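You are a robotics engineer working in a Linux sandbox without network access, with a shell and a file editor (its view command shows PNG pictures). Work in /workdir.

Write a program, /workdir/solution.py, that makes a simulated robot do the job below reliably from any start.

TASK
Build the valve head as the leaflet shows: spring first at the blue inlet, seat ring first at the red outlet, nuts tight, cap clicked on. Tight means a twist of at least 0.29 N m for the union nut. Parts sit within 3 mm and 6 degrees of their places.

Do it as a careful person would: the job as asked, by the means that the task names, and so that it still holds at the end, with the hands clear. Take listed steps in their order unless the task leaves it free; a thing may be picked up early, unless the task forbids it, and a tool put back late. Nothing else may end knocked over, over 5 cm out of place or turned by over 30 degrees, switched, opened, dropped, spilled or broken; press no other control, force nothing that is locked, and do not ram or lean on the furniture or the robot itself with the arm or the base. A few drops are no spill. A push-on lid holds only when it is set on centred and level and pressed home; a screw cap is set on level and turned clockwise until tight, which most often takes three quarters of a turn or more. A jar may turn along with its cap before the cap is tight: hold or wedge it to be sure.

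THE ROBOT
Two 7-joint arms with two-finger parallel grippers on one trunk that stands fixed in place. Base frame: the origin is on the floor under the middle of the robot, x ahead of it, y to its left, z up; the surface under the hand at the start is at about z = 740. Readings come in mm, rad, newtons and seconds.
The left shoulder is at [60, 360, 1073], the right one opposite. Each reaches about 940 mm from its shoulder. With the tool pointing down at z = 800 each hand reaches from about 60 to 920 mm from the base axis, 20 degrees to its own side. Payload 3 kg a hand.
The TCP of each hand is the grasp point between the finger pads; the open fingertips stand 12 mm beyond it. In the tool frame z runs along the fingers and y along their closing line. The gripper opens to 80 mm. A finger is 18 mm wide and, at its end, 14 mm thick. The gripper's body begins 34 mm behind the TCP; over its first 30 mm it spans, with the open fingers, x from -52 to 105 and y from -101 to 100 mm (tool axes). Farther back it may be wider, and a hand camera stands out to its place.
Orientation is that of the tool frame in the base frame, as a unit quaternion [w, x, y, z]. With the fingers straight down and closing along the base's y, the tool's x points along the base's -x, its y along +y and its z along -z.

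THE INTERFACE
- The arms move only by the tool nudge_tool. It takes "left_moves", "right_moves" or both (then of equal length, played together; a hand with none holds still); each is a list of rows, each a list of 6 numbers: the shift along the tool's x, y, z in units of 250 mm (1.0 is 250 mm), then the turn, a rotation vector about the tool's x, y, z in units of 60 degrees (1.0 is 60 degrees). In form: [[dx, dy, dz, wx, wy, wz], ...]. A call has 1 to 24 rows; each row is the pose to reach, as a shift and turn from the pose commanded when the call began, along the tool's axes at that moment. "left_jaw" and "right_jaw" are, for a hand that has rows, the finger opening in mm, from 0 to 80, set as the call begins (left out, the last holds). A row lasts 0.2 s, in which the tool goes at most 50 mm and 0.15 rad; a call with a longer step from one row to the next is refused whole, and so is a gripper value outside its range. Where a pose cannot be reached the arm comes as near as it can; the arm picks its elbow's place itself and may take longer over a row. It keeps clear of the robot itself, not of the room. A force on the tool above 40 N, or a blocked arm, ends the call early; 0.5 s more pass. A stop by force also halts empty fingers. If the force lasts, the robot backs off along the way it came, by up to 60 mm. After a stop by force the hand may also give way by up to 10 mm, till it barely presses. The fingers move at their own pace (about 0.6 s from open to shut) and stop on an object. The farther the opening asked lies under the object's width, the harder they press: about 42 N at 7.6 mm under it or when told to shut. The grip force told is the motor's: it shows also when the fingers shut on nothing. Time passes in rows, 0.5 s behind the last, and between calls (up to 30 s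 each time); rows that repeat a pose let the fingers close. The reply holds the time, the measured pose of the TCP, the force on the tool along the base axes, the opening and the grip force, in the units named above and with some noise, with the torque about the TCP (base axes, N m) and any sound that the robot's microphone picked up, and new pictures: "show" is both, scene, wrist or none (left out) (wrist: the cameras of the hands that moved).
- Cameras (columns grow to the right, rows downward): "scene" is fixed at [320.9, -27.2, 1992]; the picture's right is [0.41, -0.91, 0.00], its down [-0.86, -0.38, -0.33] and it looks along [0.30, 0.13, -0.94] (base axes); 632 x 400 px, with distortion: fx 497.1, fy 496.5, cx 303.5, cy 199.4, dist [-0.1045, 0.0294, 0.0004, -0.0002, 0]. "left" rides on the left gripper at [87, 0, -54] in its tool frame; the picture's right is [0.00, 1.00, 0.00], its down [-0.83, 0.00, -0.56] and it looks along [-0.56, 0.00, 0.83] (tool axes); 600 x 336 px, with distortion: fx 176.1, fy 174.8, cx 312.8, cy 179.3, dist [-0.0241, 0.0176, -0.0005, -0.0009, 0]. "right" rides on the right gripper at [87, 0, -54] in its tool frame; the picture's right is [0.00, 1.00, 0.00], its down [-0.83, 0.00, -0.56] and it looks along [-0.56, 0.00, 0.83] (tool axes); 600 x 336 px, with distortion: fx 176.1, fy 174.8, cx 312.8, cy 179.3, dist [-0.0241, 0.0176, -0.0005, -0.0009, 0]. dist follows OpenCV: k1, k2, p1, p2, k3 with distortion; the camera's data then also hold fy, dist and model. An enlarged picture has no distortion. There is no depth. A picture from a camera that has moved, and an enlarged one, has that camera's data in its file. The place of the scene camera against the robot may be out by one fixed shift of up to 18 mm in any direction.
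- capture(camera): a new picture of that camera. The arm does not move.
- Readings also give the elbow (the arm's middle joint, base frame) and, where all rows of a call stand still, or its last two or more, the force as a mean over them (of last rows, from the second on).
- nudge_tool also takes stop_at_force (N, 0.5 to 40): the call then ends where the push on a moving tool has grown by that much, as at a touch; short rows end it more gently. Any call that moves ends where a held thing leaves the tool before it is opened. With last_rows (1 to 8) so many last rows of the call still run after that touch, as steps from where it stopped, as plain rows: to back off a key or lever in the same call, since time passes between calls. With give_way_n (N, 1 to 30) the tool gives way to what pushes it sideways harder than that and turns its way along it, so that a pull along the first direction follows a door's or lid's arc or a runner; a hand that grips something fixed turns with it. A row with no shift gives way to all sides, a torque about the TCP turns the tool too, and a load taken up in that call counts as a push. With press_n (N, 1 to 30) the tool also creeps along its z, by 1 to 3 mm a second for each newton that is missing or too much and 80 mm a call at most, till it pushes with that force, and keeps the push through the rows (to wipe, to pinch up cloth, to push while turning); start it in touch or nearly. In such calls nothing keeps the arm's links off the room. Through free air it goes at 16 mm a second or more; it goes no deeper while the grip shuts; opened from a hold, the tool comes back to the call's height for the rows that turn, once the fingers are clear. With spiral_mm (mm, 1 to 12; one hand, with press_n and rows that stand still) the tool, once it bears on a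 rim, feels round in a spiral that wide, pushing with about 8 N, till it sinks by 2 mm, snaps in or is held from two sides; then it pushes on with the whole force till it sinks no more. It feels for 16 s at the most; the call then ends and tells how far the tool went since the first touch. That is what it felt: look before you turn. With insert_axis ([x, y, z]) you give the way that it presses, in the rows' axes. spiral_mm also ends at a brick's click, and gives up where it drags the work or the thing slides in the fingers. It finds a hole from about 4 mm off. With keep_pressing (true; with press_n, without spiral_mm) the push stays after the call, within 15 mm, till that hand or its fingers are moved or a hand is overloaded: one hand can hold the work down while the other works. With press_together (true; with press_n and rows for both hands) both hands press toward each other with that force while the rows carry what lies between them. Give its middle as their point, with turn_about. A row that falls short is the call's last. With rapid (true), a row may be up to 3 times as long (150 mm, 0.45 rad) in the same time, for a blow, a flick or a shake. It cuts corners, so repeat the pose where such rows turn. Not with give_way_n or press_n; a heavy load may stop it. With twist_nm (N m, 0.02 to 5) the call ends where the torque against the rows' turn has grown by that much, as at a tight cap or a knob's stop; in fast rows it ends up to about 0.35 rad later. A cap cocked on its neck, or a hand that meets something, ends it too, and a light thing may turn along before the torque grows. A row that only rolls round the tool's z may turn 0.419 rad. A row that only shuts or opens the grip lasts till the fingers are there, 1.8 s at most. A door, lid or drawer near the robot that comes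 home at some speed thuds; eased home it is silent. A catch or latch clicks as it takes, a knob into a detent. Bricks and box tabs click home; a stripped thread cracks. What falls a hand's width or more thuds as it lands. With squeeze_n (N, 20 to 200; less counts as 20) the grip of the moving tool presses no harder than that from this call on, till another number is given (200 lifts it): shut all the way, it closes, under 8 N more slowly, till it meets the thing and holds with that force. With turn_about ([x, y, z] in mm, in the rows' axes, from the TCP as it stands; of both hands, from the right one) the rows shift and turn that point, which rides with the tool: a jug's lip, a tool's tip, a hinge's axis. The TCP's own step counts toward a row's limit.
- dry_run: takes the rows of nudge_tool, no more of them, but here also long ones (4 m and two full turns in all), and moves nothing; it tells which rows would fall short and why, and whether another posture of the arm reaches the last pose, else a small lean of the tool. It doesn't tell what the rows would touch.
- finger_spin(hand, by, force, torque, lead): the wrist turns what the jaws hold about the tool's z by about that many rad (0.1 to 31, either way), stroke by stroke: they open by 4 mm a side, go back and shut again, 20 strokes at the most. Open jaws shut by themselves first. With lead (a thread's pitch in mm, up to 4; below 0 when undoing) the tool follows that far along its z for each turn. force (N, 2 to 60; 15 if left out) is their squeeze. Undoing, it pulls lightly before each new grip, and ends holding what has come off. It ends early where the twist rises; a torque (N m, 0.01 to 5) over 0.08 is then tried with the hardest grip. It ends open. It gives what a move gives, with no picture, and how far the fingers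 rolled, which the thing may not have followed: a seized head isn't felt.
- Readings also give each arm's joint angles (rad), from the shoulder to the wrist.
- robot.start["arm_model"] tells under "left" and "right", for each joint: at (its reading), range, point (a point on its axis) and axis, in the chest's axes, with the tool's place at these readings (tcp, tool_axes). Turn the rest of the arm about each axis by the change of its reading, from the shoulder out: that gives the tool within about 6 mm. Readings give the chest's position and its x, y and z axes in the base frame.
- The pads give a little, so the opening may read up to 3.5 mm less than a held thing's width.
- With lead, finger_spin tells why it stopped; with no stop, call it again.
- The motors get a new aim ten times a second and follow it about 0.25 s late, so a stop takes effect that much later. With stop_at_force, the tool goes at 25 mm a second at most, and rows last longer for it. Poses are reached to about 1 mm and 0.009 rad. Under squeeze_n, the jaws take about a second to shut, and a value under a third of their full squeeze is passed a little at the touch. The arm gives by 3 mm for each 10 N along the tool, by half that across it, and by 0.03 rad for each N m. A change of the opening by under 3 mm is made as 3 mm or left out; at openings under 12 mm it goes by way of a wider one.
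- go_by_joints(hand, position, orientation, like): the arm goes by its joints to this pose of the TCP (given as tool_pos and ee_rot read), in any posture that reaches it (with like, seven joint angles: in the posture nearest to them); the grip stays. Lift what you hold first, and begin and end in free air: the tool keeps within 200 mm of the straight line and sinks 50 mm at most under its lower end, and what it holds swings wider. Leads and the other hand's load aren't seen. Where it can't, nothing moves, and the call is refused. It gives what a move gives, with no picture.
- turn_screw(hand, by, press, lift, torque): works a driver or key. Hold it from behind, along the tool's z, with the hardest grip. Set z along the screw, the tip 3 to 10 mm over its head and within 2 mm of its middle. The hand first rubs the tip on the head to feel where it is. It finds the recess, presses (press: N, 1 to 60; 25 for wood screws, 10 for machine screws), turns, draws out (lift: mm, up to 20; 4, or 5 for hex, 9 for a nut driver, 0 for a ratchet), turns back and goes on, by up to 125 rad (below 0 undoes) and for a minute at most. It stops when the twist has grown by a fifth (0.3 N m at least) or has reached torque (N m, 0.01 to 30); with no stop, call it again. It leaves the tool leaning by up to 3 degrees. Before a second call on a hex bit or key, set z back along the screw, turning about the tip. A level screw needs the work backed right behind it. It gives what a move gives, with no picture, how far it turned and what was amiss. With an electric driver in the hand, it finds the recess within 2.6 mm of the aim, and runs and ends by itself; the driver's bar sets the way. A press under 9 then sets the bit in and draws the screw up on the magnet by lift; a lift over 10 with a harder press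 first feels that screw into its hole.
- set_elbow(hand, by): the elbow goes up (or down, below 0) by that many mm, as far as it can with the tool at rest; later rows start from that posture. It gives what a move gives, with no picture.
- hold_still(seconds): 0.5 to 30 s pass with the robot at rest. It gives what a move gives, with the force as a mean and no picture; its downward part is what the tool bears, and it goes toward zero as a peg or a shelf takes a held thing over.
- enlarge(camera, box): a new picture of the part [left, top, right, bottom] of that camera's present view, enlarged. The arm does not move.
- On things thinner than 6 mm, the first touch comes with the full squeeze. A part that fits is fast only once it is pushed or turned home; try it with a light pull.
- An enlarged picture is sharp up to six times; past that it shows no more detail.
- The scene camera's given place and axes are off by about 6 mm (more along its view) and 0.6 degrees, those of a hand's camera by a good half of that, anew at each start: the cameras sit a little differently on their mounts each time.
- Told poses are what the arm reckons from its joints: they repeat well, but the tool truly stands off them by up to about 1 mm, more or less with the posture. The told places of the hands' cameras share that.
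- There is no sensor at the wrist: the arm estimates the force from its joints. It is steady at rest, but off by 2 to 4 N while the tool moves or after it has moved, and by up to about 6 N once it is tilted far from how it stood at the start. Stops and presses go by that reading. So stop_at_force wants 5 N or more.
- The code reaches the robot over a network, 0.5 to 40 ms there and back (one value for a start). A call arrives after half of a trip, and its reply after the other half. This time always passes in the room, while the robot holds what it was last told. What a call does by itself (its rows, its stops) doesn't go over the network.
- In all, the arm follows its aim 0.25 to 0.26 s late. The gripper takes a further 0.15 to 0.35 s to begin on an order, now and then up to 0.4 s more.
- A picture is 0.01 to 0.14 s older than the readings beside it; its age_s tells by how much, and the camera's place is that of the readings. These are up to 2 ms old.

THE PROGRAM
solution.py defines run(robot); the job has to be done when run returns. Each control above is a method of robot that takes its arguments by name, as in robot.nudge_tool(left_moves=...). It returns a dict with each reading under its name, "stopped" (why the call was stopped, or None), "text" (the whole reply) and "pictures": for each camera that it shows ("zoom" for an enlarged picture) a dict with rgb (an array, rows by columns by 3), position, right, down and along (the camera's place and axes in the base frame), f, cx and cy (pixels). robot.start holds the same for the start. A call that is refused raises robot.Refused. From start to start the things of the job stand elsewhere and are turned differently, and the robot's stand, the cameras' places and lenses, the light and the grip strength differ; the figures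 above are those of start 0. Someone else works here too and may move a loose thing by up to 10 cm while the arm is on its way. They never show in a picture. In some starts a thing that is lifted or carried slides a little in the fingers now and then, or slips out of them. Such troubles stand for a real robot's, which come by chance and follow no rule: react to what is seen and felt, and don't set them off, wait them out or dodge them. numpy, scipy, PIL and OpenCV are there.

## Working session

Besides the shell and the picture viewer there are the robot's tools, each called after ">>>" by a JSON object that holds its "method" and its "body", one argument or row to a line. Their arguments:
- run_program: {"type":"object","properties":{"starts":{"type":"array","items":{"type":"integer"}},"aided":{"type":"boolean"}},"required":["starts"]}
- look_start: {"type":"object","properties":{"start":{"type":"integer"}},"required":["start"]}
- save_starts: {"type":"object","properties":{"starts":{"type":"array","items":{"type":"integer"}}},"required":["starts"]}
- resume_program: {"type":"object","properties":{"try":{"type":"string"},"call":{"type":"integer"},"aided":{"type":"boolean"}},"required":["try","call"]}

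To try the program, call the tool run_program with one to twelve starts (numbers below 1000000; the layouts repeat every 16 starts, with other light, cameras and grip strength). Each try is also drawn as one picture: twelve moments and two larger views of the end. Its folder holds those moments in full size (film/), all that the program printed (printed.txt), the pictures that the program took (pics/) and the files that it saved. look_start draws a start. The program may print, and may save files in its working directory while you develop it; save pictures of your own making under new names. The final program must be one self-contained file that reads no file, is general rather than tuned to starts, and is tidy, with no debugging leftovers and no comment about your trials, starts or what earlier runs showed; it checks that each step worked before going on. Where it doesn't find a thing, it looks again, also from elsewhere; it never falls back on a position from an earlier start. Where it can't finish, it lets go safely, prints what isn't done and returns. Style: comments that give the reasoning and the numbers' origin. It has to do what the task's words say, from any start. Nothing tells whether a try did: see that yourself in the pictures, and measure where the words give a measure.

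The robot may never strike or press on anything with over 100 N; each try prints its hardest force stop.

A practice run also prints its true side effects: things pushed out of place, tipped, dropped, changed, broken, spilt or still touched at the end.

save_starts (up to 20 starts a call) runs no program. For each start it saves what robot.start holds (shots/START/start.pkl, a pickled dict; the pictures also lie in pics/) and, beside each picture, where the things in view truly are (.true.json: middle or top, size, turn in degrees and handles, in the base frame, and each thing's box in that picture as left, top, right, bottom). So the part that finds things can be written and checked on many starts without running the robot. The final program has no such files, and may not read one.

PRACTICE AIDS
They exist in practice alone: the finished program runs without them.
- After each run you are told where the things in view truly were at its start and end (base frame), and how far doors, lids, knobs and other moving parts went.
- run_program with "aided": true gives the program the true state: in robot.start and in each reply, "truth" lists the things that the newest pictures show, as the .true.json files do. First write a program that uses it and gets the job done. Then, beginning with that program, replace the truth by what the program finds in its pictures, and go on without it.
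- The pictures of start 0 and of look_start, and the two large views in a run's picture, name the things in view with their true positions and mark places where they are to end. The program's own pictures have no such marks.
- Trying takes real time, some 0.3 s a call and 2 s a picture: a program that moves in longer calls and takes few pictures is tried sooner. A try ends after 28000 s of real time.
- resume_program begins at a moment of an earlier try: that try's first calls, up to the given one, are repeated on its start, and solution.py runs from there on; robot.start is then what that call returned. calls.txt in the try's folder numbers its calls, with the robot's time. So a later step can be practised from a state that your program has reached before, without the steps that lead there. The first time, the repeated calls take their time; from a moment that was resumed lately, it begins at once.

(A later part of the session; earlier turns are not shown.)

```bash
cd /workdir && cat src/c_bench.py; cat src/z_debug.py
```

```text
# ---------------------------------------------------------------- the bench

def morph(mask, operation, size):
    return cv2.morphologyEx(mask.astype(np.uint8), operation, np.ones(size)) > 0


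class Bench:
    """What is known of the bench, on a grid of 2 mm: its height, its free mat, the things on it."""
    CORNER, CELL, SIZE = np.array([200.0, -700.0]), 2.0, (500, 700)

    def __init__(self):
        self.top = 740.0        # as told, till a fingertip has measured it
        self.loose = []
        self.stacks = {}        # by colour: the port, then what has been fitted to it
        self.surveys = {}       # by hand: its newest pictures of the whole bench
        self.places = np.dstack(np.meshgrid(*map(np.arange, self.SIZE), indexing="ij")) * self.CELL + self.CORNER
        self.tall, self.clutter = np.zeros(self.SIZE), np.zeros(self.SIZE, bool)

    @property
    def fitted(self):
        return [thing for stack in self.stacks.values() for thing in stack]

    def neighbours(self, thing):
        """The other things that may hide a part of this one."""
        return [other for other in self.loose + self.fitted if other is not thing and norm(other.at - thing.at) < 130]

    def cell(self, points):
        index = np.round((points[..., :2] - self.CORNER) / self.CELL).astype(int)
        return tuple(np.moveaxis(index.clip(0, np.array(self.SIZE) - 1), -1, 0))

    def distance(self, point):
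        return np.hypot(self.places[..., 0] - point[0], self.places[..., 1] - point[1])

    def from_above(self, view, colour, height):
        """The view's mask of that colour, laid on the cells at that height over the bench."""
        return view.sample(view.paint(colour), np.dstack([self.places, np.full(self.SIZE, self.top + height)]))

    def chart(self):
        """Mark what is not mat. Areas broader than the body (90 mm) are leaflets, walls or unseen."""
        mat = sum(self.from_above(view, "mat", 0) for views in self.surveys.values() for view in views) > 0.6
        mat = morph(mat, cv2.MORPH_OPEN, (3, 3))
        flat = morph(mat, cv2.MORPH_CLOSE, (1, 11))     # closes over the strips of tape
        broad = morph(~flat, cv2.MORPH_OPEN, (45, 45))
        # Before the bench's front edge there is only air. A leaflet leans back from its foot by
        # about 25 degrees, so a broad thing is taken to rise by 2.4 mm for each mm behind its front.
        behind_edge = (np.cumsum(flat, 0) > 20) | (flat.sum(0) <= 20)
        self.tall = np.minimum(np.cumsum(broad & behind_edge, 0) * self.CELL * 2.4, 330) * broad
        self.clutter = ~mat
        self.clutter[broad & ~behind_edge] = False
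        self.edge = ~behind_edge

    def find(self, shape, views, lift=0.0, colour=None):
        """Things of that shape with their foot `lift` over the bench, the best match first.

        Places where the colour lies in a ring of the right size, and not round about it, are
        tried against the outline in the two nearest views, each alone: that needs no calibration.
        """
        radius, height = shape.face
        rings = [abs(np.hypot(*np.indices((41, 41)) - 20) * self.CELL - r) < 2.5 for r in (radius, shape.radius + 8)]
        kernel = rings[0] / rings[0].sum() - rings[1] / rings[1].sum()
        share = np.max([cv2.filter2D(self.from_above(view, colour or shape.colour, lift + height), -1, kernel)
                        for view in views], axis=0) * (self.tall == 0) * (self.body(4) <= self.top + lift)
        found = []
        for _ in range(12):
            if share.max() < 0.06:
                break
            guess = Thing(shape, [*self.places.reshape(-1, 2)[share.argmax()], self.top + lift + shape.height / 2])
            share[self.distance(guess.at) < shape.radius + 6] = 0
            brim = guess.placed(circle(shape.radius, height - shape.height / 2, 12)[0])
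            clear = [view for view in views if view.unhidden(brim, self.fitted).mean() > 0.7]
            matches = []
            for view in sorted(clear, key=lambda view: norm(view.eye - guess.at))[:2]:
                matches.append(search(guess, [view], 8, self.fitted, step=1.0))
                matches[-1].score *= min(1, 2 * colour_share(matches[-1], view, self.fitted))
            if matches:
                best = max(matches, key=lambda thing: thing.score)
                found.append(Thing(shape, best.at, best.axes, np.mean([best.score] + [m.score for m in matches])))
        return sorted(found, key=lambda thing: -thing.score)

    def find_body(self, views):
        """The two ports, by their coloured bands; they stand 92 mm apart. False if not seen."""
        stacks, self.stacks = self.stacks, {}
        pairs = [pair for pair in itertools.product(*(self.find(PORT, views, 0, c)[:3] for c in ("blue", "red")))
                 if abs(norm(pair[0].at - pair[1].at) - 92) < 8]
        self.stacks = stacks
        if not pairs:
            return False
        for colour, port in zip(("blue", "red"), max(pairs, key=lambda pair: pair[0].score + pair[1].score)):
            self.shift(self.stacks.setdefault(colour, [port]), port.at - self.stacks[colour][0].at)
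        return True

    @staticmethod
    def shift(stack, by):
        for thing in stack:
            thing.at = thing.at + by

    def take_stock(self, views, wanted):
        """List the loose parts anew; `wanted` holds the shape of each part still to be fitted."""
        # The gaskets lie on a rack, 6 to 14 mm up. Where shapes compete for a place, the larger
        # has an advantage: the hole of a nut may pass for a ball, but not the other way round.
        found = [thing for shape in set(wanted) for lift in ((11, 0) if shape is GASKET else (0,))
                 for thing in self.find(shape, views, lift) if thing.score > 0.4]
        found.sort(key=lambda thing: -thing.score - 0.01 * max(thing.shape.radius, 18))
        found += [thing for thing in self.loose if not any(view.shows(thing.at, 30) for view in views)]
        self.loose = []
        for thing in found:
            if (sum(other.shape is thing.shape for other in self.loose) < wanted.count(thing.shape)
                    and all(norm(level(thing.at - other.at)) > 0.8 * (thing.shape.radius + other.shape.radius)
                            for other in self.loose)):
                self.loose.append(thing)
        self.clutter &= self.body(22) == self.top
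        for thing in self.loose:
            self.clutter &= self.distance(thing.at) > thing.shape.radius + 10

    def body(self, margin=0):
        """Height map of the body: a block 148 by 54 by 26 mm with a stub of 14 mm at one side."""
        heights = np.full(self.SIZE, self.top)
        if self.stacks:
            blue, red = (stack[0].at[:2] for stack in self.stacks.values())
            x, y = unit(red - blue)
            u, v = np.moveaxis(abs((self.places - (blue + red) / 2) @ [[x, -y], [y, x]]) - margin, 2, 0)
            heights[(u < 74) & (v < 27) | (u < 13) & (v < 41)] += 26
        return heights

    def heights(self, margin, clutter=70, without=None):
        """Height map with everything widened by the margin. What isn't known is as tall as the
        tallest things on the bench, the ports and the valves next door."""
        heights = np.maximum(self.body(), self.top + np.maximum(self.tall, clutter * self.clutter))
        for thing in self.loose + self.fitted:
            if thing is not without:
                under = self.distance(thing.at) < thing.shape.radius + 1
                heights[under] = np.maximum(heights[under], thing.at[2] + thing.shape.height / 2)
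        size = 2 * round(margin / self.CELL) + 1
        return cv2.dilate(heights.astype(np.float32), cv2.getStructuringElement(cv2.MORPH_ELLIPSE, (size, size)))

    def overlap(self, heights, at, axes, points):
        """How far a tool with these points would have to rise to be clear."""
        points = points @ axes.T + at
        return float((heights[self.cell(points)] - points[:, 2]).max())


# ================= DEV ONLY =================
import pickle, time, traceback, builtins
_log=open('log.txt','w'); _T0=time.time(); _tiles=[]; _rec=[]; _job=None; _ctx=['']
def dbg(*a):
    _log.write(' '.join(str(x) for x in a)+'\n'); _log.flush()
def print(*a):
    dbg('PRINT',*a); builtins.print(*a)
def _r(x,n=1): return np.round(np.asarray(x,float),n).tolist()
_NM={'spring':'valve spring','ball':'valve ball','seat ring':'seat ring','gasket':'red gasket','hose tail':'barbed hose tail','nozzle':'filling nozzle','union nut':'union nut','cap':'nozzle cap','port':'valve head body'}
_truth=[]
_call=Rig.call
def _mycall(self,name,**k):
    t=time.time(); r=_call(self,name,**k)
    if r.get('truth') and name=='enlarge': _truth[:]=r['truth']
    if name=='nudge_tool':
        s='left' if 'left_moves' in k else 'right'
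        ex=[l[:150] for l in r['text'].split('\n') if not l.startswith(('left','right','chest','clock','stops so far','truth'))]
        o={a:b for a,b in k.items() if 'moves' not in a}
        dbg(f"    mv {s[0]} t={r['clock']:.1f} n={len(k[s+'_moves'])} {o or ''} p={r[s+'_tool_pos']} gap {r[s+'_finger_gap']}/{r[s+'_grip_force']} F {r[s+'_ft_force']} Tz {r[s+'_torque'][2]} {ex or ''}")
    _mycall.n+=1
    return r
_mycall.n=0
Rig.call=_mycall
def _draw(v,t,others,size=300):
    half=t.shape.radius+10+t.shape.height/6
    c=v.pixel(t.at); k=size/(2*half*v.scale(t.at))
    M=np.array([[k,0,size/2-k*c[0]],[0,k,size/2-k*c[1]]]); im=cv2.warpAffine(v.rgb,M,(size,size),flags=cv2.INTER_CUBIC)
    for _,pts,_ in Matcher(t,[v],others).seen:
        for u in v.pixel(pts+t.at): cv2.circle(im,tuple(np.round((M@np.r_[u,1])*16).astype(int)),14,(255,0,255),-1,cv2.LINE_AA,4)
    return im
_refine=refine
def refine(thing,views,freedoms=(),others=(),plane=(EX,EY)):
    m=_refine(thing,views,freedoms,others,plane)
    tr=[t for t in _truth if t['name']==_NM[m.shape.name]]
    tr=min(tr,key=lambda t:norm(m.at-t['centre'])) if tr else None
    cs=colour_share(m,views[-1],others)
    dbg(f"  fit#{len(_tiles)} [{_ctx[-1]}] {m.shape.name} at {_r(m.at)} tilt {m.tilt:.1f} score {m.score:.2f} col {cs:.2f}", f"| err {_r(m.at-tr['centre'])} tilt {tr['tilt']}" if tr and m.shape is not PORT else '')
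    im=_draw(views[-1],m,others); cv2.putText(im,f"{len(_tiles)} {_ctx[-1]} {m.score:.2f}",(3,14),0,0.5,(255,255,0),1); _tiles.append(im)
    v=views[-1]
    _rec.append(dict(ctx=_ctx[-1],shape=m.shape.name,start=(thing.at,thing.axes),end=(m.at,m.axes,m.score),others=[(o.shape.name,o.at.copy(),o.axes) for o in others],truth=tr,
        view=dict(rgb=cv2.imencode('.png',v.rgb)[1],f=v.f,middle=v.middle,eye=v.eye,axes=v.axes,told=v.told,mat=v.mat,fingers=(v.fingers.shape.gap,v.fingers.at,v.fingers.axes))))
    return m
def _wrap(name,post=None):
    f=getattr(Job,name)
    def g(self,*a,**k):
        _ctx.append(name)
        if name not in('check_load','align','calibrate'): dbg(f"> {name} {[getattr(x,'name',x) for x in a if isinstance(x,str) or hasattr(x,'name')]} call {_mycall.n} real {time.time()-_T0:.0f}")
        try: r=f(self,*a,**k)
        finally: _ctx.pop()
        if post: post(self,r,*a)
        return r
    setattr(Job,name,g)
def _stock(self,*a): dbg('  loose',[(t.shape.name,_r(t.at,0),round(t.score,2)) for t in self.bench.loose]); dbg('  ports',{c:_r(s[0].at) for c,s in self.bench.stacks.items()},'top',self.bench.top)
for _n,_p in dict(begin=_stock,survey=None,calibrate=lambda s,r,m,*a:dbg('  mount',_r(s.hand.mount,2),'mark',_r(m.top,2)),touch=lambda s,r,*a:dbg('  top',s.bench.top),locate=None,
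    plan=lambda s,g,t:dbg('  grip',g.hand.side,_r(g.at),'yaw',round(heading(-g.axes[:,0])),'pitch',g.pitch,'wall',g.wall),examine=None,pick=None,
    close_on=lambda s,r,*a:dbg('  load',_r(s.hand.load.at,2),'gap',s.hand.gap),check_load=lambda s,r:dbg('  load',_r(s.hand.load.at,2),r),set_down=None,align=None,insert=None,screw=None,click=None,inspect=None,fit=None).items(): _wrap(_n,_p)
def _save():
    n=len(_tiles); cols=6
    for k in range(0,n,36):
        T=_tiles[k:k+36]; T=T+[np.zeros_like(T[0])]*(-len(T)%cols)
        cv2.imwrite(f'sheet{k//36}.jpg',np.vstack([np.hstack(T[i:i+cols]) for i in range(0,len(T),cols)])[...,::-1])
    pickle.dump(_rec,open('rec.pkl','wb'))
    if _job:
        b=_job.bench; h=b.heights(0)-b.top
        cv2.imwrite('map.png',np.clip(h*2,0,255).astype(np.uint8)[::-1,::-1])
def run(robot):
    global _job
    _job=Job(robot)
    try: _job.run()
    except Exception: print(traceback.format_exc()[-1500:])
    finally: _save(); dbg('calls',_mycall.n,'real',time.time()-_T0,'cpu',time.process_time())
```

```bash
cd /workdir && cat src/a_vision.py
```

```text
import collections
import itertools

import cv2
import numpy as np
from scipy import ndimage
from scipy.optimize import least_squares
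from scipy.spatial.transform import Rotation

EX, EY, UP = np.eye(3)


def turn(degrees):
    """Rotation matrix (or a stack of them) from a rotation vector in degrees."""
    return Rotation.from_rotvec(np.asarray(degrees, float), degrees=True).as_matrix()


def turn_of(matrix):
    """Rotation vector in degrees of a rotation matrix."""
    return Rotation.from_matrix(matrix).as_rotvec(degrees=True)


def turn_onto(a, b):
    """The shortest rotation that takes the unit vector a onto b."""
    axis = np.cross(a, b)
    return turn(unit(axis) * angle(a, b))


def norm(v):
    return np.linalg.norm(v, axis=-1)


def unit(v):
    return v / np.maximum(norm(v), 1e-9)[..., None]


def angle(a, b):
    return float(np.degrees(np.arccos(np.clip(unit(a) @ unit(b), -1, 1))))


def level(v):
    """A vector without its height."""
    return v * np.array([1.0, 1.0, 0.0])


def heading(v):
    return float(np.degrees(np.arctan2(v[1], v[0])))


def toward(degrees):
    return turn(UP * degrees) @ EX


def circle(radius, height, count):
    """Points and tangents of a level circle about the z axis."""
    a = np.arange(count) * 2 * np.pi / count
    c, s = np.cos(a), np.sin(a)
    return np.c_[radius * c, radius * s, np.full(count, height)], np.c_[-s, c, 0 * a]


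# ---------------------------------------------------------------- the parts' shapes

class Turned:
    """A part that is round about its z axis, with the origin half way up.

    `section` is its half section as (radius, height over the foot), anticlockwise; a third
    number marks the corners that show as a circle in a picture. `face` is the radius and
    height at which its colour shows from above.
    """
    feature = "edge"
    CELL = 0.25

    def __init__(self, name, colour, face, section):
        self.name, self.colour, self.face = name, colour, face
        corners = np.array([c[:2] for c in section], float)
        self.radius, self.height = corners.max(0)
        drawn = np.zeros((int(self.height / self.CELL) + 9, int(self.radius / self.CELL) + 9), np.uint8)
        cv2.fillPoly(drawn, [np.round(corners / self.CELL + [0, 4]).astype(np.int32)], 1)
        # Pared by half a millimetre, so that a surface does not hide its own edges.
        self.solid = cv2.erode(drawn, np.ones((5, 5), np.uint8)) > 0
        corners -= [0, self.height / 2]
        rims = [circle(r, z, max(16, int(2.2 * r))) for (r, z), c in zip(corners, section) if len(c) > 2]
        self.rim, self.rim_along = map(np.vstack, zip(*rims))
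        self.walls, skin, facing = [], [], []
        for (r0, z0), (r1, z1) in zip(corners, np.roll(corners, -1, 0)):
            if z1 - z0 > 5 and abs(r1 - r0) < 1:
                self.walls += [((r0 + r1) / 2, z) for z in np.arange(z0 + 1.5, z1 - 1, 3)]
            if np.hypot(r1 - r0, z1 - z0) > 3 and r0 + r1 > 0:
                skin.append(circle((r0 + r1) / 2, (z0 + z1) / 2, 12)[0])
                facing.append(unit(circle(z1 - z0, r0 - r1, 12)[0]))
        self.skin, self.facing = np.vstack(skin), np.vstack(facing)

    def outline(self, eye):
        """Points and tangents of the lines to be expected from `eye` (own frame)."""
        points, along = [self.rim], [self.rim_along]
        for r, z in self.walls:
            if np.hypot(*eye[:2]) > 2 * r:
                a = np.arctan2(eye[1], eye[0]) + np.array([1, -1]) * np.arccos(r / np.hypot(*eye[:2]))
                points.append(np.c_[r * np.cos(a), r * np.sin(a), [z, z]])
                along.append([UP, UP])
        return np.vstack(points), np.vstack(along)

    def surface(self, eye):
        """Points and normals on its larger faces."""
        return self.skin, self.facing

    def contains(self, points):
        col = (np.hypot(points[..., 0], points[..., 1]) / self.CELL + 0.5).astype(int)
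        row = ((points[..., 2] + self.height / 2) / self.CELL + 4.5).astype(int)
        return self.solid[row.clip(0, len(self.solid) - 1), col.clip(0, self.solid.shape[1] - 1)]


class Ball:
    name, colour, face, feature, radius, height = "ball", "dark", (7, 11), "edge", 11.0, 22.0

    def outline(self, eye):
        points, along = circle(10.7, 1.0, 40)       # its dark outline looks 0.3 mm smaller than it is
        frame = turn_onto(UP, unit(eye))
        return points @ frame.T, along @ frame.T

    def surface(self, eye):
        points = circle(8.0, 7.5, 12)[0] @ turn_onto(UP, unit(eye)).T
        return points, unit(points)

    def contains(self, points):
        return norm(points) < self.radius - 0.5


class Spring:
    """A barrel spring of 6.5 turns. Its wire shows as a bright line, not as two edges."""
    name, colour, face, feature, radius, height = "spring", "wire", (12, 11), "line", 15.0, 21.0

    def __init__(self):
        t = np.linspace(0, 6.5, 170)
        r = np.interp(np.minimum(t, 6.5 - t), [0.9, 2.0], [10.35, 14.05])
        z = np.interp(t, [0.7, 5.8], [-9.6, 9.6])
        self.wire = np.c_[r * np.cos(2 * np.pi * t), r * np.sin(2 * np.pi * t), z]
        self.along = unit(np.gradient(self.wire, axis=0))

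    def outline(self, eye):
        return self.wire, self.along

    def surface(self, eye):
        return self.wire[::5], unit(eye - self.wire[::5])

    def contains(self, points):
        return np.zeros(points.shape[:-1], bool)


class Fingers:
    """The two fingers in the tool frame, as things that hide what lies behind them."""

    def __init__(self, gap):
        self.gap = gap

    def contains(self, points):
        side = np.abs(points[..., 1]) - self.gap / 2
        return (np.abs(points[..., 0]) < 10) & (side > 0.3) & (side < 25) & (points[..., 2] < 13)


# The sizes were measured in enlarged pictures of the parts, to about 0.1 mm.
SPRING, BALL = Spring(), Ball()
RING = Turned("seat ring", "white", (11.5, 12), [
    (7.4, 1.7, 1), (8.9, 0), (14.3, 0), (15, 0.9, 1), (15, 11.1, 1), (14.3, 12), (8.9, 12), (7.4, 10.3, 1)])
GASKET = Turned("gasket", "red", (15, 4), [
    (11.9, 0.6, 1), (12.4, 0), (17.4, 0), (18, 0.6, 1), (18, 3.4, 1), (17.4, 4), (12.4, 4), (11.9, 3.4, 1)])
TAIL = Turned("hose tail", "metal", (14, 7), [
    (6.9, 0, 1), (17.9, 0, 1), (17.9, 7, 1), (10.1, 7, 1), (10.1, 40), (9, 44.4, 1), (8.5, 45), (6.9, 44.8, 1)])
NOZZLE = Turned("nozzle", "metal", (14, 7), [
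    (3.9, 0, 1), (17.9, 0, 1), (17.9, 7, 1), (9.5, 7, 1), (9.5, 25, 1), (6, 28), (5.9, 52.8, 1), (5.2, 54),
    (3.9, 53.8, 1)])
NUT = Turned("union nut", "metal", (19, 18), [
    (22.3, 0, 1), (26, 0), (27, 1, 1), (27, 17), (26.1, 18, 1), (11.45, 17.6, 1), (11.45, 14), (22.3, 14)])
CAP = Turned("cap", "yellow", (6, 20), [
    (6.4, 0, 1), (9.5, 0, 1), (9.5, 18.3, 1), (8.1, 20, 1), (0, 20), (0, 15.5), (6.4, 15.5)])
PORT = Turned("port", "metal", (22, 32), [
    (5.85, 0), (22, 0), (22, 25), (22.01, 38), (22, 65.1), (21.3, 66, 1), (19.5, 66, 1), (18.4, 64.8, 1), (18.4, 60),
    (16.6, 60, 1), (15.4, 58.8, 1), (15.4, 14), (5.85, 14)])
PORT.walls = []         # its polished side mirrors the mat and shows no outline
LOOSE = (SPRING, RING, BALL, GASKET, TAIL, NOZZLE, NUT, CAP)


class Thing:
    """A shape at a place: its middle and its axes in the base frame, and how well it matched."""

    def __init__(self, shape, at, axes=np.eye(3), score=0.0):
        self.shape, self.at, self.axes, self.score = shape, np.array(at, float), axes, score

    @property
    def axis(self):
        return self.axes[:, 2]

    @property
    def tilt(self):
        return angle(self.axis, UP)

    @property
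    def top(self):
        return self.at + self.axis * self.shape.height / 2

    @property
    def foot(self):
        return self.at - self.axis * self.shape.height / 2

    def own(self, points):
        return (points - self.at) @ self.axes

    def placed(self, points):
        return points @ self.axes.T + self.at


# ---------------------------------------------------------------- pictures

MAT_TINT = np.array([-0.26, -0.11])     # log(R/G) and log(B/G) of the green mat, less those of grey


def tint(rgb):
    """log(R/G), log(B/G) and log(G): a colour cast or the exposure only shifts these."""
    r, g, b = np.moveaxis(np.log(cv2.GaussianBlur(rgb.astype(np.float32), (0, 0), 0.8) + 4), 2, 0)
    return np.dstack([r - g, b - g, g])


class View:
    """An enlarged picture (it has no distortion) and the camera that took it."""

    def __init__(self, picture, mount, mat, fingers):
        self.rgb, self.f = picture["rgb"], picture["f"]
        self.middle = np.array([picture["cx"], picture["cy"]])
        u, _, vt = np.linalg.svd(np.c_[picture["right"], picture["down"], picture["along"]])
        self.told = np.array(picture["position"], float), u @ vt
        self.mat, self.fingers, self.fields = mat, fingers, {}
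        self.correct(mount)

    def correct(self, mount):
        """Apply the camera's error on its mount: shift (mm) and turn (degrees) in its own axes."""
        at, axes = self.told
        self.eye, self.axes = at + axes @ mount[:3], axes @ turn(mount[3:])

    def pixel(self, points):
        q = (points - self.eye) @ self.axes
        return self.middle + self.f * q[..., :2] / np.maximum(q[..., 2:], 1.0)

    def shows(self, points, margin=2):
        p = self.pixel(points)
        return ((p > margin) & (p < np.array(self.rgb.shape[1::-1]) - 1 - margin)).all(-1)

    def scale(self, point):
        """Pixels to the millimetre at that point."""
        return self.f / max((point - self.eye) @ self.axes[:, 2], 1.0)

    def sample(self, image, points):
        """The image's values at a (rows, columns, 3) array of points."""
        return cv2.remap(image, self.pixel(points).astype(np.float32), None, cv2.INTER_LINEAR)

    def unhidden(self, points, things):
        """Which points are in the picture, with none of the things and no finger before them."""
        rays = points[:, None] + unit(self.eye - points)[:, None] * np.arange(0.8, 64, 1.2)[:, None]
        seen = self.shows(points)
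        for thing in (*things, self.fingers):
            seen &= ~thing.shape.contains(thing.own(rays)).any(1)
        return seen

    def paint(self, colour):
        """Mask of the pixels of that colour, judged against the mat's tint in this camera."""
        if colour not in self.fields:
            shade = tint(self.rgb)
            red, blue = np.moveaxis(shade[..., :2] - self.mat + MAT_TINT, 2, 0)
            is_mat = np.hypot(red - MAT_TINT[0], blue - MAT_TINT[1]) < 0.13
            light = shade[..., 2] - np.median(shade[..., 2][is_mat] if is_mat.mean() > 0.05 else shade[..., 2])
            grey = (np.hypot(red, blue) < 0.2) & ~is_mat
            masks = dict(mat=is_mat, metal=grey & (light > -0.5), wire=grey, white=grey & (light > 0.3),
                         dark=grey & (light < -0.35), red=(red > 0.5) & (red > -blue),
                         yellow=(blue < -0.6) & (red < 0.45), blue=(blue > 0.3) & (red < -0.2))
            self.fields.update({name: mask.astype(np.float32) for name, mask in masks.items()})
        return self.fields[colour]

    def lines(self, feature):
        """Thin lines of weight 0 to 1 as complex numbers, with twice their normal's angle.

        Doubling the angle makes light-to-dark and dark-to-light alike, as it must be for
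        polished metal, and lets unordered clutter cancel out.
        """
        image = cv2.GaussianBlur(np.sqrt(self.rgb.astype(np.float32) / 255 + 0.02), (0, 0), 0.9)
        if feature == "edge":
            square = ((cv2.Sobel(image, -1, 1, 0) + 1j * cv2.Sobel(image, -1, 0, 1)) ** 2).mean(2) / 64
            strength, slope = np.sqrt(np.abs(square)), np.sqrt(square) * 2e4
            thin = cv2.Canny(slope.real.astype(np.int16), slope.imag.astype(np.int16), 30, 30, L2gradient=True) > 0
        else:
            grey = cv2.GaussianBlur(image.mean(2), (0, 0), 0.7)
            xx, yy, xy = (cv2.Sobel(grey, -1, *order) / 4 for order in ((2, 0), (0, 2), (1, 1)))
            square = -(xx - yy + 2j * xy)
            strength = np.maximum(np.abs(square) - xx - yy, 0) / 2 * (xx + yy < 0)
            across = np.exp(0.5j * np.angle(square))
            rows, cols = np.indices(grey.shape, np.float32)
            thin = np.all([strength >= cv2.remap(strength, cols + s * across.real, rows + s * across.imag,
                                                 cv2.INTER_LINEAR) for s in (1, -1)], axis=0)
        grain = np.percentile(np.sqrt(np.abs(square)) if feature == "edge" else np.abs(square), 30)
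        weight = np.clip((strength - 2 * grain) / max(4 * grain, 0.008), 0, 1)
        return thin * weight * np.exp(1j * np.angle(square))

    def field(self, feature, blur):
        """The lines smeared by about `blur` pixels, scaled so that a clear one peaks at 1."""
        step = max(0, round(2 * np.log2(blur / 0.9)))
        if feature not in self.fields:
            lines = self.lines(feature)
            self.fields[feature] = np.dstack([lines.real, lines.imag]).astype(np.float32)
        if (feature, step) not in self.fields:
            sigma = 0.9 * 2 ** (step / 2)
            self.fields[feature, step] = cv2.GaussianBlur(self.fields[feature], (0, 0), sigma) * 2.5 * sigma
        return self.fields[feature, step]


class Matcher:
    """Scores small moves of a thing: the share of its visible outline that the views confirm."""

    def __init__(self, thing, views, others=()):
        self.thing, self.seen = thing, []
        for view in views:
            points, along = thing.shape.outline(thing.own(view.eye))
            points, along = thing.placed(points), along @ thing.axes.T
            keep = view.unhidden(points, [thing, *others])
            if keep.sum() >= 12:
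                points = points[keep]
                x, y = unit(view.pixel(points + 0.05 * along[keep]) - view.pixel(points)).T
                self.seen.append((view, points - thing.at, np.c_[y * y - x * x, -2 * x * y]))

    def scores(self, moves, blur):
        """`moves` are rows of a shift (mm) and a turn about the middle (degrees); blur in mm."""
        total, count = np.zeros(len(moves)), 1e-9
        turns = turn(moves[:, 3:]).transpose(0, 2, 1) if moves[:, 3:].any() else np.eye(3)
        for view, points, normal in self.seen:
            field = view.field(self.thing.shape.feature, blur * view.scale(self.thing.at))
            found = view.sample(field, points @ turns + (self.thing.at + moves[:, :3])[:, None])
            total += np.minimum((found * normal).sum(2), 1).sum(1)
            count += len(points)
        return total / count

    def moved(self, move, score):
        return Thing(self.thing.shape, self.thing.at + move[:3], turn(move[3:]) @ self.thing.axes, float(score))


def colour_share(thing, view, others=()):
    """The share of the thing's visible faces that has its colour."""
    points, facing = thing.shape.surface(thing.own(view.eye))
    points, facing = thing.placed(points), facing @ thing.axes.T
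    keep = view.unhidden(points, [thing, *others]) & ((unit(view.eye - points) * facing).sum(1) > 0.3)
    if thing.shape.colour == "metal" and thing.tilt < 30:
        keep &= facing[:, 2] > 0.8      # polished sides mirror the mat
    return float(view.sample(view.paint(thing.shape.colour), points[keep][None]).mean()) if keep.any() else 0.0


def shifts(*vectors):
    return [np.r_[v, 0, 0, 0] for v in vectors]


def turns(*vectors):
    return [np.r_[0, 0, 0, v] for v in vectors]


def search(thing, views, reach, others=(), plane=(EX, EY), step=0.8):
    """The best match on a grid of places round the thing; a spring is also tried all round."""
    ticks = np.arange(-round(reach / step), round(reach / step) + 1) * step
    grid = np.array(list(itertools.product(ticks, ticks))) @ np.array(shifts(*plane))
    best = []
    for spin in range(0, 360, 30 if thing.shape is SPRING else 360):
        matcher = Matcher(Thing(thing.shape, thing.at, thing.axes @ turn(UP * spin)), views, others)
        scores = matcher.scores(grid, 0.7 * step)
        best.append(matcher.moved(grid[scores.argmax()], scores.max()))
    return max(best, key=lambda t: t.score)


def refine(thing, views, freedoms=(), others=(), plane=(EX, EY)):
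    """Climb to the best match near the thing, in the plane and along the further freedoms.

    Each freedom is a move of the size by which the thing may be off. Random moves are drawn
    round the best ones so far, which copes with freedoms that look much alike in a picture.
    """
    moves = shifts(*(0.6 * v for v in plane)) + list(freedoms)
    if thing.shape is SPRING:
        moves += turns(12 * thing.axis)
    moves = np.array(moves)
    dice = np.random.default_rng(0)
    spread = np.eye(len(moves))
    for blur in (0.7, 0.4, 0.22):
        matcher, middle = Matcher(thing, views, others), np.zeros(len(moves))
        for _ in range(4):
            trials = dice.multivariate_normal(middle, spread, 40 * len(moves))
            best = trials[np.argsort(-matcher.scores(trials @ moves, blur))[:len(trials) // 7]]
            spread = 0.3 * spread + (best - middle).T @ (best - middle) / len(best)
            middle = best.mean(0)
        thing = matcher.moved(middle @ moves, matcher.scores((middle @ moves)[None], 0.3)[0])
    return thing
```

```bash
cd /workdir && ls runs/020_start3 runs/020_start2; grep -n "stopped\|force on the tool\|leant\|blocked" runs/020_start3/log.txt | cut -c1-330 | head -40
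```

```text
runs/020_start2:
calls.txt
film
film.png
log.txt
map.png
pics
printed.txt
rec.pkl
sheet0.jpg
sheet1.jpg
sheet2.jpg
sheet3.jpg
solution.py

runs/020_start3:
calls.txt
film
film.png
log.txt
map.png
pics
printed.txt
rec.pkl
sheet0.jpg
sheet1.jpg
sheet2.jpg
sheet3.jpg
solution.py
42:    mv l t=80.9 n=16 {'stop_at_force': 6} p=[650.7, 123.2, 818.5] gap 27.0/0.0 F [-0.1, 2.1, 1.4] Tz 0.09 ["stopped in row 12 (left hand): the force on the tool changed by as much as was asked; the commanded pose now lies on the row's line, as far along as t"]
89:    mv l t=113.0 n=6 {'stop_at_force': 6} p=[551.7, -28.5, 763.1] gap 28.1/19.0 F [-0.2, -0.5, 0.1] Tz 0.09 ["stopped in row 6 (left hand): the force on the tool changed by as much as was asked; the commanded pose now lies on the row's line, as far along as th"]
353:    mv l t=347.9 n=5 {'stop_at_force': 6} p=[779.3, 162.0, 771.0] gap 14.1/0.2 F [-1.1, 0.3, 2.4] Tz 0.15 ["stopped in row 5 (left hand): the force on the tool changed by as much as was asked; the commanded pose now lies on the row's line, as far along as th"]
371:    mv l t=364.4 n=5 {'stop_at_force': 6} p=[789.4, 174.2, 771.5] gap 50.2/0.1 F [-1.8, 1.1, -0.6] Tz -0.02 ["stopped in row 5 (left hand): the force on the tool changed by as much as was asked; the commanded pose now lies on the row's line, as far along as th"]
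393:    mv l t=387.3 n=5 {'stop_at_force': 6} p=[793.4, 188.0, 770.9] gap 15.6/0.1 F [-1.5, 1.4, 1.4] Tz 0.13 ["stopped in row 5 (left hand): the force on the tool changed by as much as was asked; the commanded pose now lies on the row's line, as far along as th"]
419:    mv l t=416.4 n=2 {'left_jaw': 48.0} p=[767.5, 249.3, 752.6] gap 45.2/0.1 F [-1.0, 1.0, 1.1] Tz 0.03 ['stopped in row 1 (left hand): the force on the tool passed its limit at 40 N (the readings are from after the stop); the commanded pose is now the mea']
503:    mv l t=541.4 n=16 {'stop_at_force': 6} p=[708.0, 206.3, 754.8] gap 26.2/2.2 F [-2.2, 1.3, 2.7] Tz 0.22 ["stopped in row 16 (left hand): the force on the tool changed by as much as was asked; the commanded pose now lies on the row's line, as far along as t"]
```

```bash
cd /workdir && grep -n "leant\|blocked" runs/020_start2/log.txt | cut -c1-400 | head -10; head -c 1500 runs/020_start2/calls.txt; cat dev/ld.py | head -40; ls dev
```

```text
165:    mv l t=179.8 n=24  p=[599.0, 329.8, 815.4] gap 37.8/0.0 F [-1.3, -0.7, 1.0] Tz -0.14 ['the left forearm leant on something, up to 19 N', 'stopped in row 24 (left hand): the arm was blocked (forearm on something outside); the commanded pose is now the measured one']
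171:    mv l t=182.0 n=6  p=[600.9, 330.9, 815.1] gap 37.8/0.1 F [-1.3, -0.5, 1.1] Tz -0.19 ['the left forearm leant on something, up to 15 N']
172:    mv l t=183.1 n=2 {'left_jaw': 42.5} p=[601.3, 331.1, 815.1] gap 42.9/0.0 F [-1.3, -0.7, 1.2] Tz -0.17 ['the left forearm leant on something, up to 15 N']
177:    mv l t=184.4 n=2  p=[602.6, 330.7, 815.8] gap 42.9/0.1 F [-0.6, -0.8, 0.7] Tz -0.08 ['the left forearm leant on something, up to 25 N']
178:    mv l t=186.2 n=11 {'stop_at_force': 7.0} p=[603.2, 331.0, 812.4] gap 42.9/0.1 F [-0.1, -0.2, 0.5] Tz -0.01 ['the left forearm leant on something, up to 41 N', 'hardest press of base, trunk or arm so far: 40 N', 'stopped in row 3 (left hand): the arm was blocked (forearm on something outside); the commanded pose is now the measured one']
1 3.1 s nudge_tool
2 5.3 s nudge_tool
3 5.3 s enlarge
4 9.0 s nudge_tool
5 9.0 s enlarge
6 12.6 s nudge_tool
7 12.6 s enlarge
8 16.1 s nudge_tool
9 16.1 s enlarge
10 19.0 s nudge_tool
11 19.0 s enlarge
12 22.6 s nudge_tool
13 22.6 s enlarge
14 26.3 s nudge_tool
15 26.3 s enlarge
16 29.2 s nudge_tool
17 29.2 s enlarge
18 32.8 s nudge_tool
19 32.8 s enlarge
20 36.3 s nudge_tool
21 36.3 s enlarge
22 38.6 s nudge_tool
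23 38.6 s enlarge
24 42.2 s nudge_tool
25 42.2 s enlarge
26 45.9 s nudge_tool
27 45.9 s enlarge
28 52.0 s nudge_tool
29 52.0 s enlarge
30 54.8 s nudge_tool
31 54.8 s enlarge
32 58.5 s nudge_tool
33 58.5 s enlarge
34 62.7 s nudge_tool
35 62.7 s enlarge
36 65.4 s nudge_tool
37 65.4 s enlarge
38 69.6 s nudge_tool
39 69.6 s enlarge
40 73.3 s nudge_tool
41 73.3 s enlarge
42 76.4 s nudge_tool
43 78.1 s nudge_tool
44 81.0 s nudge_tool
45 91.9 s nudge_tool
46 93.2 s nudge_tool
47 93.2 s enlarge
48 94.8 s nudge_tool
49 97.5 s nudge_tool
50 99.0 s nudge_tool
51 101.2 s nudge_tool
52 101.2 s enlarge
53 106.0 s nudge_tool
54 106.0 s enlarge
55 107.9 s nudge_tool
56 107.9 s enlarge
57 111.8 s nudge_tool
58 113.5 s nudge_tool
59 114.8 s nudge_tool
60 116.1 s nudge_tool
61 118.8 s nudge_tool
62 120.1 s nudge_tool
63 120.1 s enlarge
64 121.7 s nudge_tool
65 124.5 s nudge_tool
66 126.0 s nudge_tool
67 128.3 s nudge_tool
68 128.3 s enlarge
69 132.2 s nudge_tool
70 132.2 s enlarge
71 132.3 s enlarge
72 133.3 s nudge_tool
73 135.6 s nudge_tool
74 135.7 s enlarge
75 137.9 s nudge_tool
7import pickle,glob,numpy as np
def rundir(s): return f'/workdir/runs/{"018" if s<8 else "019"}_start{s}'
def load(s):
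    return pickle.load(open(rundir(s)+'/shots.pkl','rb')), pickle.load(open(rundir(s)+'/things.pkl','rb'))
base.py
base2.py
cal6.npy
e1.py
e10.py
e11.py
e12.py
e13.py
e14.py
e2.py
e3.py
e4.py
e5.py
e6.py
e7.py
e8.py
e9.py
g1.py
g2.py
g3.py
g4.py
geo.py
hx.py
hx2.py
ld.py
mont.py
t1.py
t2.py
t3.py
t4.py
t5.py
vis0.py
vt.py
```

```bash
cd /workdir && sed -n 150,180p runs/020_start2/log.txt | cut -c1-220; echo; sed -n 335,425p runs/020_start3/log.txt | cut -c1-200
```

```text
    mv l t=166.0 n=2  p=[547.2, 17.7, 829.2] gap 28.8/18.1 F [-0.6, -0.1, -0.8] Tz 0.13 
    mv l t=166.9 n=2  p=[547.7, 17.0, 829.1] gap 28.8/18.8 F [-0.8, -0.1, 0.1] Tz 0.14 
  fit#42 [check_load] seat ring at [547.8, 16.6, 815.1] tilt 0.4 score 0.72 col 0.00 | err [-0.2, -0.4, 0.1] tilt 0
  load [-0.26, 0.22, 14.03] True
    mv l t=168.9 n=7 {'stop_at_force': 6} p=[547.7, 17.3, 818.3] gap 28.8/17.9 F [-0.3, -0.1, -0.2] Tz 0.14 
    mv l t=170.0 n=2 {'left_jaw': 37.8} p=[547.7, 17.3, 818.3] gap 37.8/0.1 F [-0.3, 0.0, -0.2] Tz 0.13 
    mv l t=171.3 n=4  p=[547.5, 16.5, 832.2] gap 37.8/0.1 F [0.6, 0.8, -0.9] Tz -0.01 
> inspect ['seat ring', 'red'] call 99 real 70
    mv l t=173.9 n=10  p=[514.1, -54.0, 876.6] gap 37.8/0.1 F [1.1, -0.6, -1.1] Tz -0.07 
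  fit#43 [inspect] seat ring at [547.9, 16.4, 759.5] tilt 5.4 score 0.80 col 0.00 | err [-0.1, -0.6, -0.5] tilt 0
> fit ['ball', 'blue'] call 101 real 71
> pick ['ball'] call 101 real 71
> locate ['ball'] call 101 real 71
> plan [] call 101 real 71
  grip left [601.0, 332.0, 758.8] yaw -110 pitch 0 wall 0
    mv l t=179.8 n=24  p=[599.0, 329.8, 815.4] gap 37.8/0.0 F [-1.3, -0.7, 1.0] Tz -0.14 ['the left forearm leant on something, up to 19 N', 'stopped in row 24 (left hand): the arm was blocked (forearm on something outsi
PRINT the arm was stopped on its way; trying again
> pick ['ball'] call 102 real 72
> locate ['ball'] call 102 real 72
> plan [] call 102 real 72
  grip left [601.0, 332.0, 758.8] yaw -110 pitch 0 wall 0
    mv l t=182.0 n=6  p=[600.9, 330.9, 815.1] gap 37.8/0.1 F [-1.3, -0.5, 1.1] Tz -0.19 ['the left forearm leant on something, up to 15 N']
    mv l t=183.1 n=2 {'left_jaw': 42.5} p=[601.3, 331.1, 815.1] gap 42.9/0.0 F [-1.3, -0.7, 1.2] Tz -0.17 ['the left forearm leant on something, up to 15 N']
> examine [] call 104 real 73
  fit#44 [examine] ball at [601.8, 332.7, 750.8] tilt 0.0 score 0.96 col 0.58 | err [0.8, -0.3, -0.2] tilt 0
> plan [] call 105 real 74
  grip left [601.8, 332.7, 758.8] yaw -110 pitch 0 wall 0
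    mv l t=184.4 n=2  p=[602.6, 330.7, 815.8] gap 42.9/0.1 F [-0.6, -0.8, 0.7] Tz -0.08 ['the left forearm leant on something, up to 25 N']
    mv l t=186.2 n=11 {'stop_at_force': 7.0} p=[603.2, 331.0, 812.4] gap 42.9/0.1 F [-0.1, -0.2, 0.5] Tz -0.01 ['the left forearm leant on something, up to 41 N', 'hardest press of base, trunk or arm so far: 40 N', 'stop
PRINT the fingers met something above the ball; trying again
> pick ['ball'] call 107 real 75

    mv l t=331.2 n=10  p=[631.2, -46.2, 876.8] gap 14.1/0.2 F [-1.0, 1.3, -0.2] Tz 0.12 
  fit#76 [inspect] gasket at [638.4, 35.0, 804.5] tilt 9.2 score 0.57 col 0.00 | err [23.4, 79.0, -61.5] tilt 1
> fit ['gasket', 'red'] call 208 real 134
> pick ['gasket'] call 208 real 134
> locate ['gasket'] call 208 real 134
> plan [] call 208 real 134
  grip left [804.5, 174.0, 764.2] yaw -90 pitch 0 wall 1
    mv l t=336.4 n=20  p=[804.6, 174.0, 833.3] gap 14.1/0.1 F [-1.1, 0.8, 0.9] Tz 0.1 
> examine [] call 209 real 137
  fit#77 [examine] gasket at [788.6, 174.2, 757.0] tilt 0.4 score 0.89 col 1.00 | err [0.6, 0.2, 1.0] tilt 0
    mv l t=339.7 n=13  p=[775.2, 181.0, 833.3] gap 14.1/0.1 F [-0.3, 1.4, 0.4] Tz -0.14 
  fit#78 [examine] gasket at [788.5, 173.8, 756.6] tilt 0.1 score 0.87 col 1.00 | err [0.5, -0.2, 0.6] tilt 0
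> plan [] call 212 real 139
  grip left [779.2, 162.7, 767.3] yaw -40 pitch 0 wall -1
    mv l t=342.3 n=7  p=[778.9, 162.4, 833.3] gap 14.1/0.0 F [-0.5, 2.9, 0.4] Tz 0.03 
  fit#79 [pick] gasket at [788.6, 173.7, 756.6] tilt 0.1 score 0.95 col 1.00 | err [0.6, -0.3, 0.6] tilt 0
    mv l t=343.4 n=2  p=[778.9, 162.3, 833.4] gap 14.1/0.0 F [-0.5, 3.2, 0.4] Tz 0.03 
    mv l t=346.5 n=13 {'stop_at_force': 7.0} p=[779.5, 162.5, 774.4] gap 14.1/0.1 F [0.1, 0.1, 2.2] Tz 0.14 
    mv l t=347.9 n=5 {'stop_at_force': 6} p=[779.3, 162.0, 771.0] gap 14.1/0.2 F [-1.1, 0.3, 2.4] Tz 0.15 ["stopped in row 5 (left hand): the force on the tool changed by as much as was asked; the com
PRINT the fingers met something above the gasket; trying again
> pick ['gasket'] call 217 real 143
> locate ['gasket'] call 217 real 143
> plan [] call 217 real 143
  grip left [788.6, 173.7, 767.3] yaw -10 pitch 0 wall 0
    mv l t=351.3 n=12  p=[789.0, 173.7, 832.0] gap 14.1/0.0 F [-0.3, 0.4, 0.5] Tz -0.02 
    mv l t=352.8 n=2 {'left_jaw': 50.0} p=[789.0, 173.7, 832.1] gap 50.2/0.0 F [-0.3, 0.4, 0.5] Tz -0.01 
> examine [] call 219 real 145
  fit#80 [examine] gasket at [788.4, 173.9, 758.0] tilt 1.1 score 0.78 col 1.00 | err [0.4, -0.1, 2.0] tilt 0
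    mv l t=356.1 n=13  p=[759.3, 180.9, 832.8] gap 50.2/0.1 F [-0.5, 1.8, 1.0] Tz 0.18 
  fit#81 [examine] gasket at [788.8, 173.9, 757.2] tilt 0.3 score 0.80 col 1.00 | err [0.8, -0.1, 1.2] tilt 0
> plan [] call 222 real 146
  grip left [788.8, 173.9, 767.9] yaw -70 pitch 0 wall 0
    mv l t=358.6 n=7  p=[788.9, 174.2, 832.8] gap 50.2/0.1 F [-2.7, 1.0, 0.8] Tz 0.2 
  fit#82 [pick] gasket at [788.6, 173.9, 757.2] tilt 0.3 score 0.93 col 1.00 | err [0.6, -0.1, 1.2] tilt 0
    mv l t=359.6 n=2  p=[788.9, 174.2, 832.8] gap 50.2/0.1 F [-2.8, 1.1, 0.7] Tz 0.2 
    mv l t=362.7 n=13 {'stop_at_force': 7.0} p=[788.8, 173.8, 774.8] gap 50.2/0.0 F [-1.2, 1.2, -0.7] Tz 0.15 
    mv l t=364.4 n=5 {'stop_at_force': 6} p=[789.4, 174.2, 771.5] gap 50.2/0.1 F [-1.8, 1.1, -0.6] Tz -0.02 ["stopped in row 5 (left hand): the force on the tool changed by as much as was asked; the c
PRINT the fingers met something above the gasket; trying again
> pick ['gasket'] call 227 real 149
> locate ['gasket'] call 227 real 149
> plan [] call 227 real 149
  grip left [791.2, 188.1, 768.0] yaw -10 pitch 0 wall 1
    mv l t=368.7 n=16  p=[791.1, 188.0, 832.0] gap 50.2/0.1 F [-0.4, 2.8, 0.2] Tz 0.28 
    mv l t=370.8 n=2 {'left_jaw': 15.0} p=[791.1, 188.0, 832.0] gap 15.6/0.1 F [-0.3, 2.6, 0.2] Tz 0.27 
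> examine [] call 229 real 152
  fit#83 [examine] gasket at [790.2, 173.7, 756.5] tilt 0.4 score 0.77 col 1.00 | err [1.2, -0.3, 0.5] tilt 0
    mv l t=374.1 n=13  p=[762.2, 195.0, 831.9] gap 15.6/0.0 F [-1.0, 1.8, 0.9] Tz 0.0 
  fit#84 [examine] gasket at [790.0, 173.8, 756.8] tilt 0.2 score 0.81 col 1.00 | err [1.0, -0.2, 0.8] tilt 0
> plan [] call 232 real 153
  grip left [792.5, 188.1, 767.5] yaw -10 pitch 0 wall 1
    mv l t=377.9 n=13  p=[792.3, 188.2, 831.8] gap 15.6/0.0 F [-2.2, 1.5, -0.1] Tz -0.08 
  fit#85 [pick] gasket at [790.1, 173.9, 756.8] tilt 0.2 score 0.80 col 1.00 | err [1.1, -0.1, 0.8] tilt 0
    mv l t=379.0 n=2  p=[792.4, 188.2, 831.8] gap 15.6/0.0 F [-2.2, 1.6, -0.2] Tz -0.08 
    mv l t=382.1 n=13 {'stop_at_force': 7.0} p=[792.5, 188.8, 775.0] gap 15.6/0.0 F [-1.2, 0.5, 0.7] Tz 0.09 
    mv l t=383.0 n=2  p=[792.5, 188.8, 775.0] gap 15.6/0.0 F [-1.2, 0.4, 0.6] Tz 0.1 
    mv l t=383.9 n=2  p=[793.2, 187.4, 774.3] gap 15.6/0.1 F [-1.5, 0.6, 0.0] Tz 0.16 
    mv l t=384.8 n=2  p=[792.2, 188.1, 774.6] gap 15.6/0.1 F [-1.3, 0.2, -0.6] Tz 0.21 
    mv l t=385.7 n=2  p=[792.3, 188.2, 774.7] gap 15.6/0.1 F [-2.0, 0.4, -1.3] Tz 0.12 
    mv l t=387.3 n=5 {'stop_at_force': 6} p=[793.4, 188.0, 770.9] gap 15.6/0.1 F [-1.5, 1.4, 1.4] Tz 0.13 ["stopped in row 5 (left hand): the force on the tool changed by as much as was asked; the com
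PRINT the fingers met something above the gasket; trying again
> pick ['gasket'] call 241 real 159
> locate ['gasket'] call 241 real 159
> plan [] call 241 real 159
  grip left [790.1, 173.9, 767.5] yaw 20 pitch 0 wall 0
    mv l t=390.6 n=12  p=[790.4, 173.7, 832.1] gap 15.6/0.0 F [-1.8, 0.1, -0.3] Tz 0.11 
    mv l t=392.4 n=2 {'left_jaw': 50.0} p=[790.4, 173.7, 832.0] gap 49.4/0.1 F [-1.6, 0.1, -0.4] Tz 0.12 
> examine [] call 243 real 161
  fit#86 [examine] gasket at [790.3, 173.9, 757.0] tilt 0.3 score 0.77 col 1.00 | err [1.3, -0.1, 1.0] tilt 0
    mv l t=395.7 n=13  p=[761.0, 181.2, 832.5] gap 49.4/0.1 F [-0.9, 0.9, 0.1] Tz 0.05 
  fit#87 [examine] gasket at [790.4, 174.0, 756.8] tilt 0.4 score 0.78 col 1.00 | err [1.4, -0.0, 0.8] tilt 0
> plan [] call 246 real 162
  grip left [790.4, 174.0, 767.5] yaw 20 pitch 0 wall 0
    mv l t=399.4 n=13  p=[790.7, 173.9, 832.0] gap 49.4/0.1 F [-1.3, 1.8, 0.4] Tz 0.13 
  fit#88 [pick] gasket at [790.2, 173.9, 756.8] tilt 0.4 score 0.81 col 1.00 | err [1.2, -0.1, 0.8] tilt 0
    mv l t=400.5 n=2  p=[790.7, 173.9, 832.1] gap 49.4/0.0 F [-1.2, 1.7, 0.2] Tz 0.14 
    mv l t=403.6 n=13 {'stop_at_force': 7.0} p=[790.4, 174.4, 774.4] gap 49.4/0.0 F [0.4, 2.0, 1.9] Tz 0.14 
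    mv l t=405.1 n=5 {'stop_at_force': 6} p=[789.8, 173.4, 767.0] gap 49.4/0.0 F [-0.5, 1.1, 1.2] Tz 0.25 
> close_on [] call 251 real 166
    mv l t=407.0 n=2 {'left_jaw': 26.0} p=[789.8, 173.3, 767.3] gap 26.2/2.4 F [-0.8, 0.8, 1.9] Tz 0.26 
  load [-0.59, 0.0, 10.55] gap 26.2
> set_down [] call 252 real 166
    mv l t=409.2 n=8  p=[789.6, 173.5, 833.1] gap 26.2/2.4 F [-1.8, 1.2, -0.1] Tz 0.28 
    mv l t=412.3 n=12  p=[767.5, 249.6, 786.8] gap 26.2/2.1 F [-1.8, 0.6, -2.1] Tz 0.15 
    mv l t=415.4 n=13 {'stop_at_force': 6} p=[767.5, 249.7, 753.1] gap 26.2/1.7 F [-0.6, 1.8, 1.8] Tz 0.15 
    mv l t=416.4 n=2 {'left_jaw': 48.0} p=[767.5, 249.3, 752.6] gap 45.2/0.1 F [-1.0, 1.0, 1.1] Tz 0.03 ['stopped in row 1 (left hand): the force on the tool passed its limit at 40 N (the readings are
    mv l t=417.8 n=2 {'left_jaw': 48.0} p=[767.5, 249.3, 752.6] gap 48.3/0.1 F [-1.1, 1.1, 0.6] Tz 0.04 
    mv l t=419.1 n=4  p=[767.2, 249.3, 766.9] gap 48.3/0.1 F [-0.8, 1.4, -0.1] Tz 0.05 
> pick ['gasket'] call 258 real 171
> locate ['gasket'] call 258 real 171
> plan [] call 258 real 171
  grip left [754.4, 255.0, 753.2] yaw 70 pitch 0 wall 1
```

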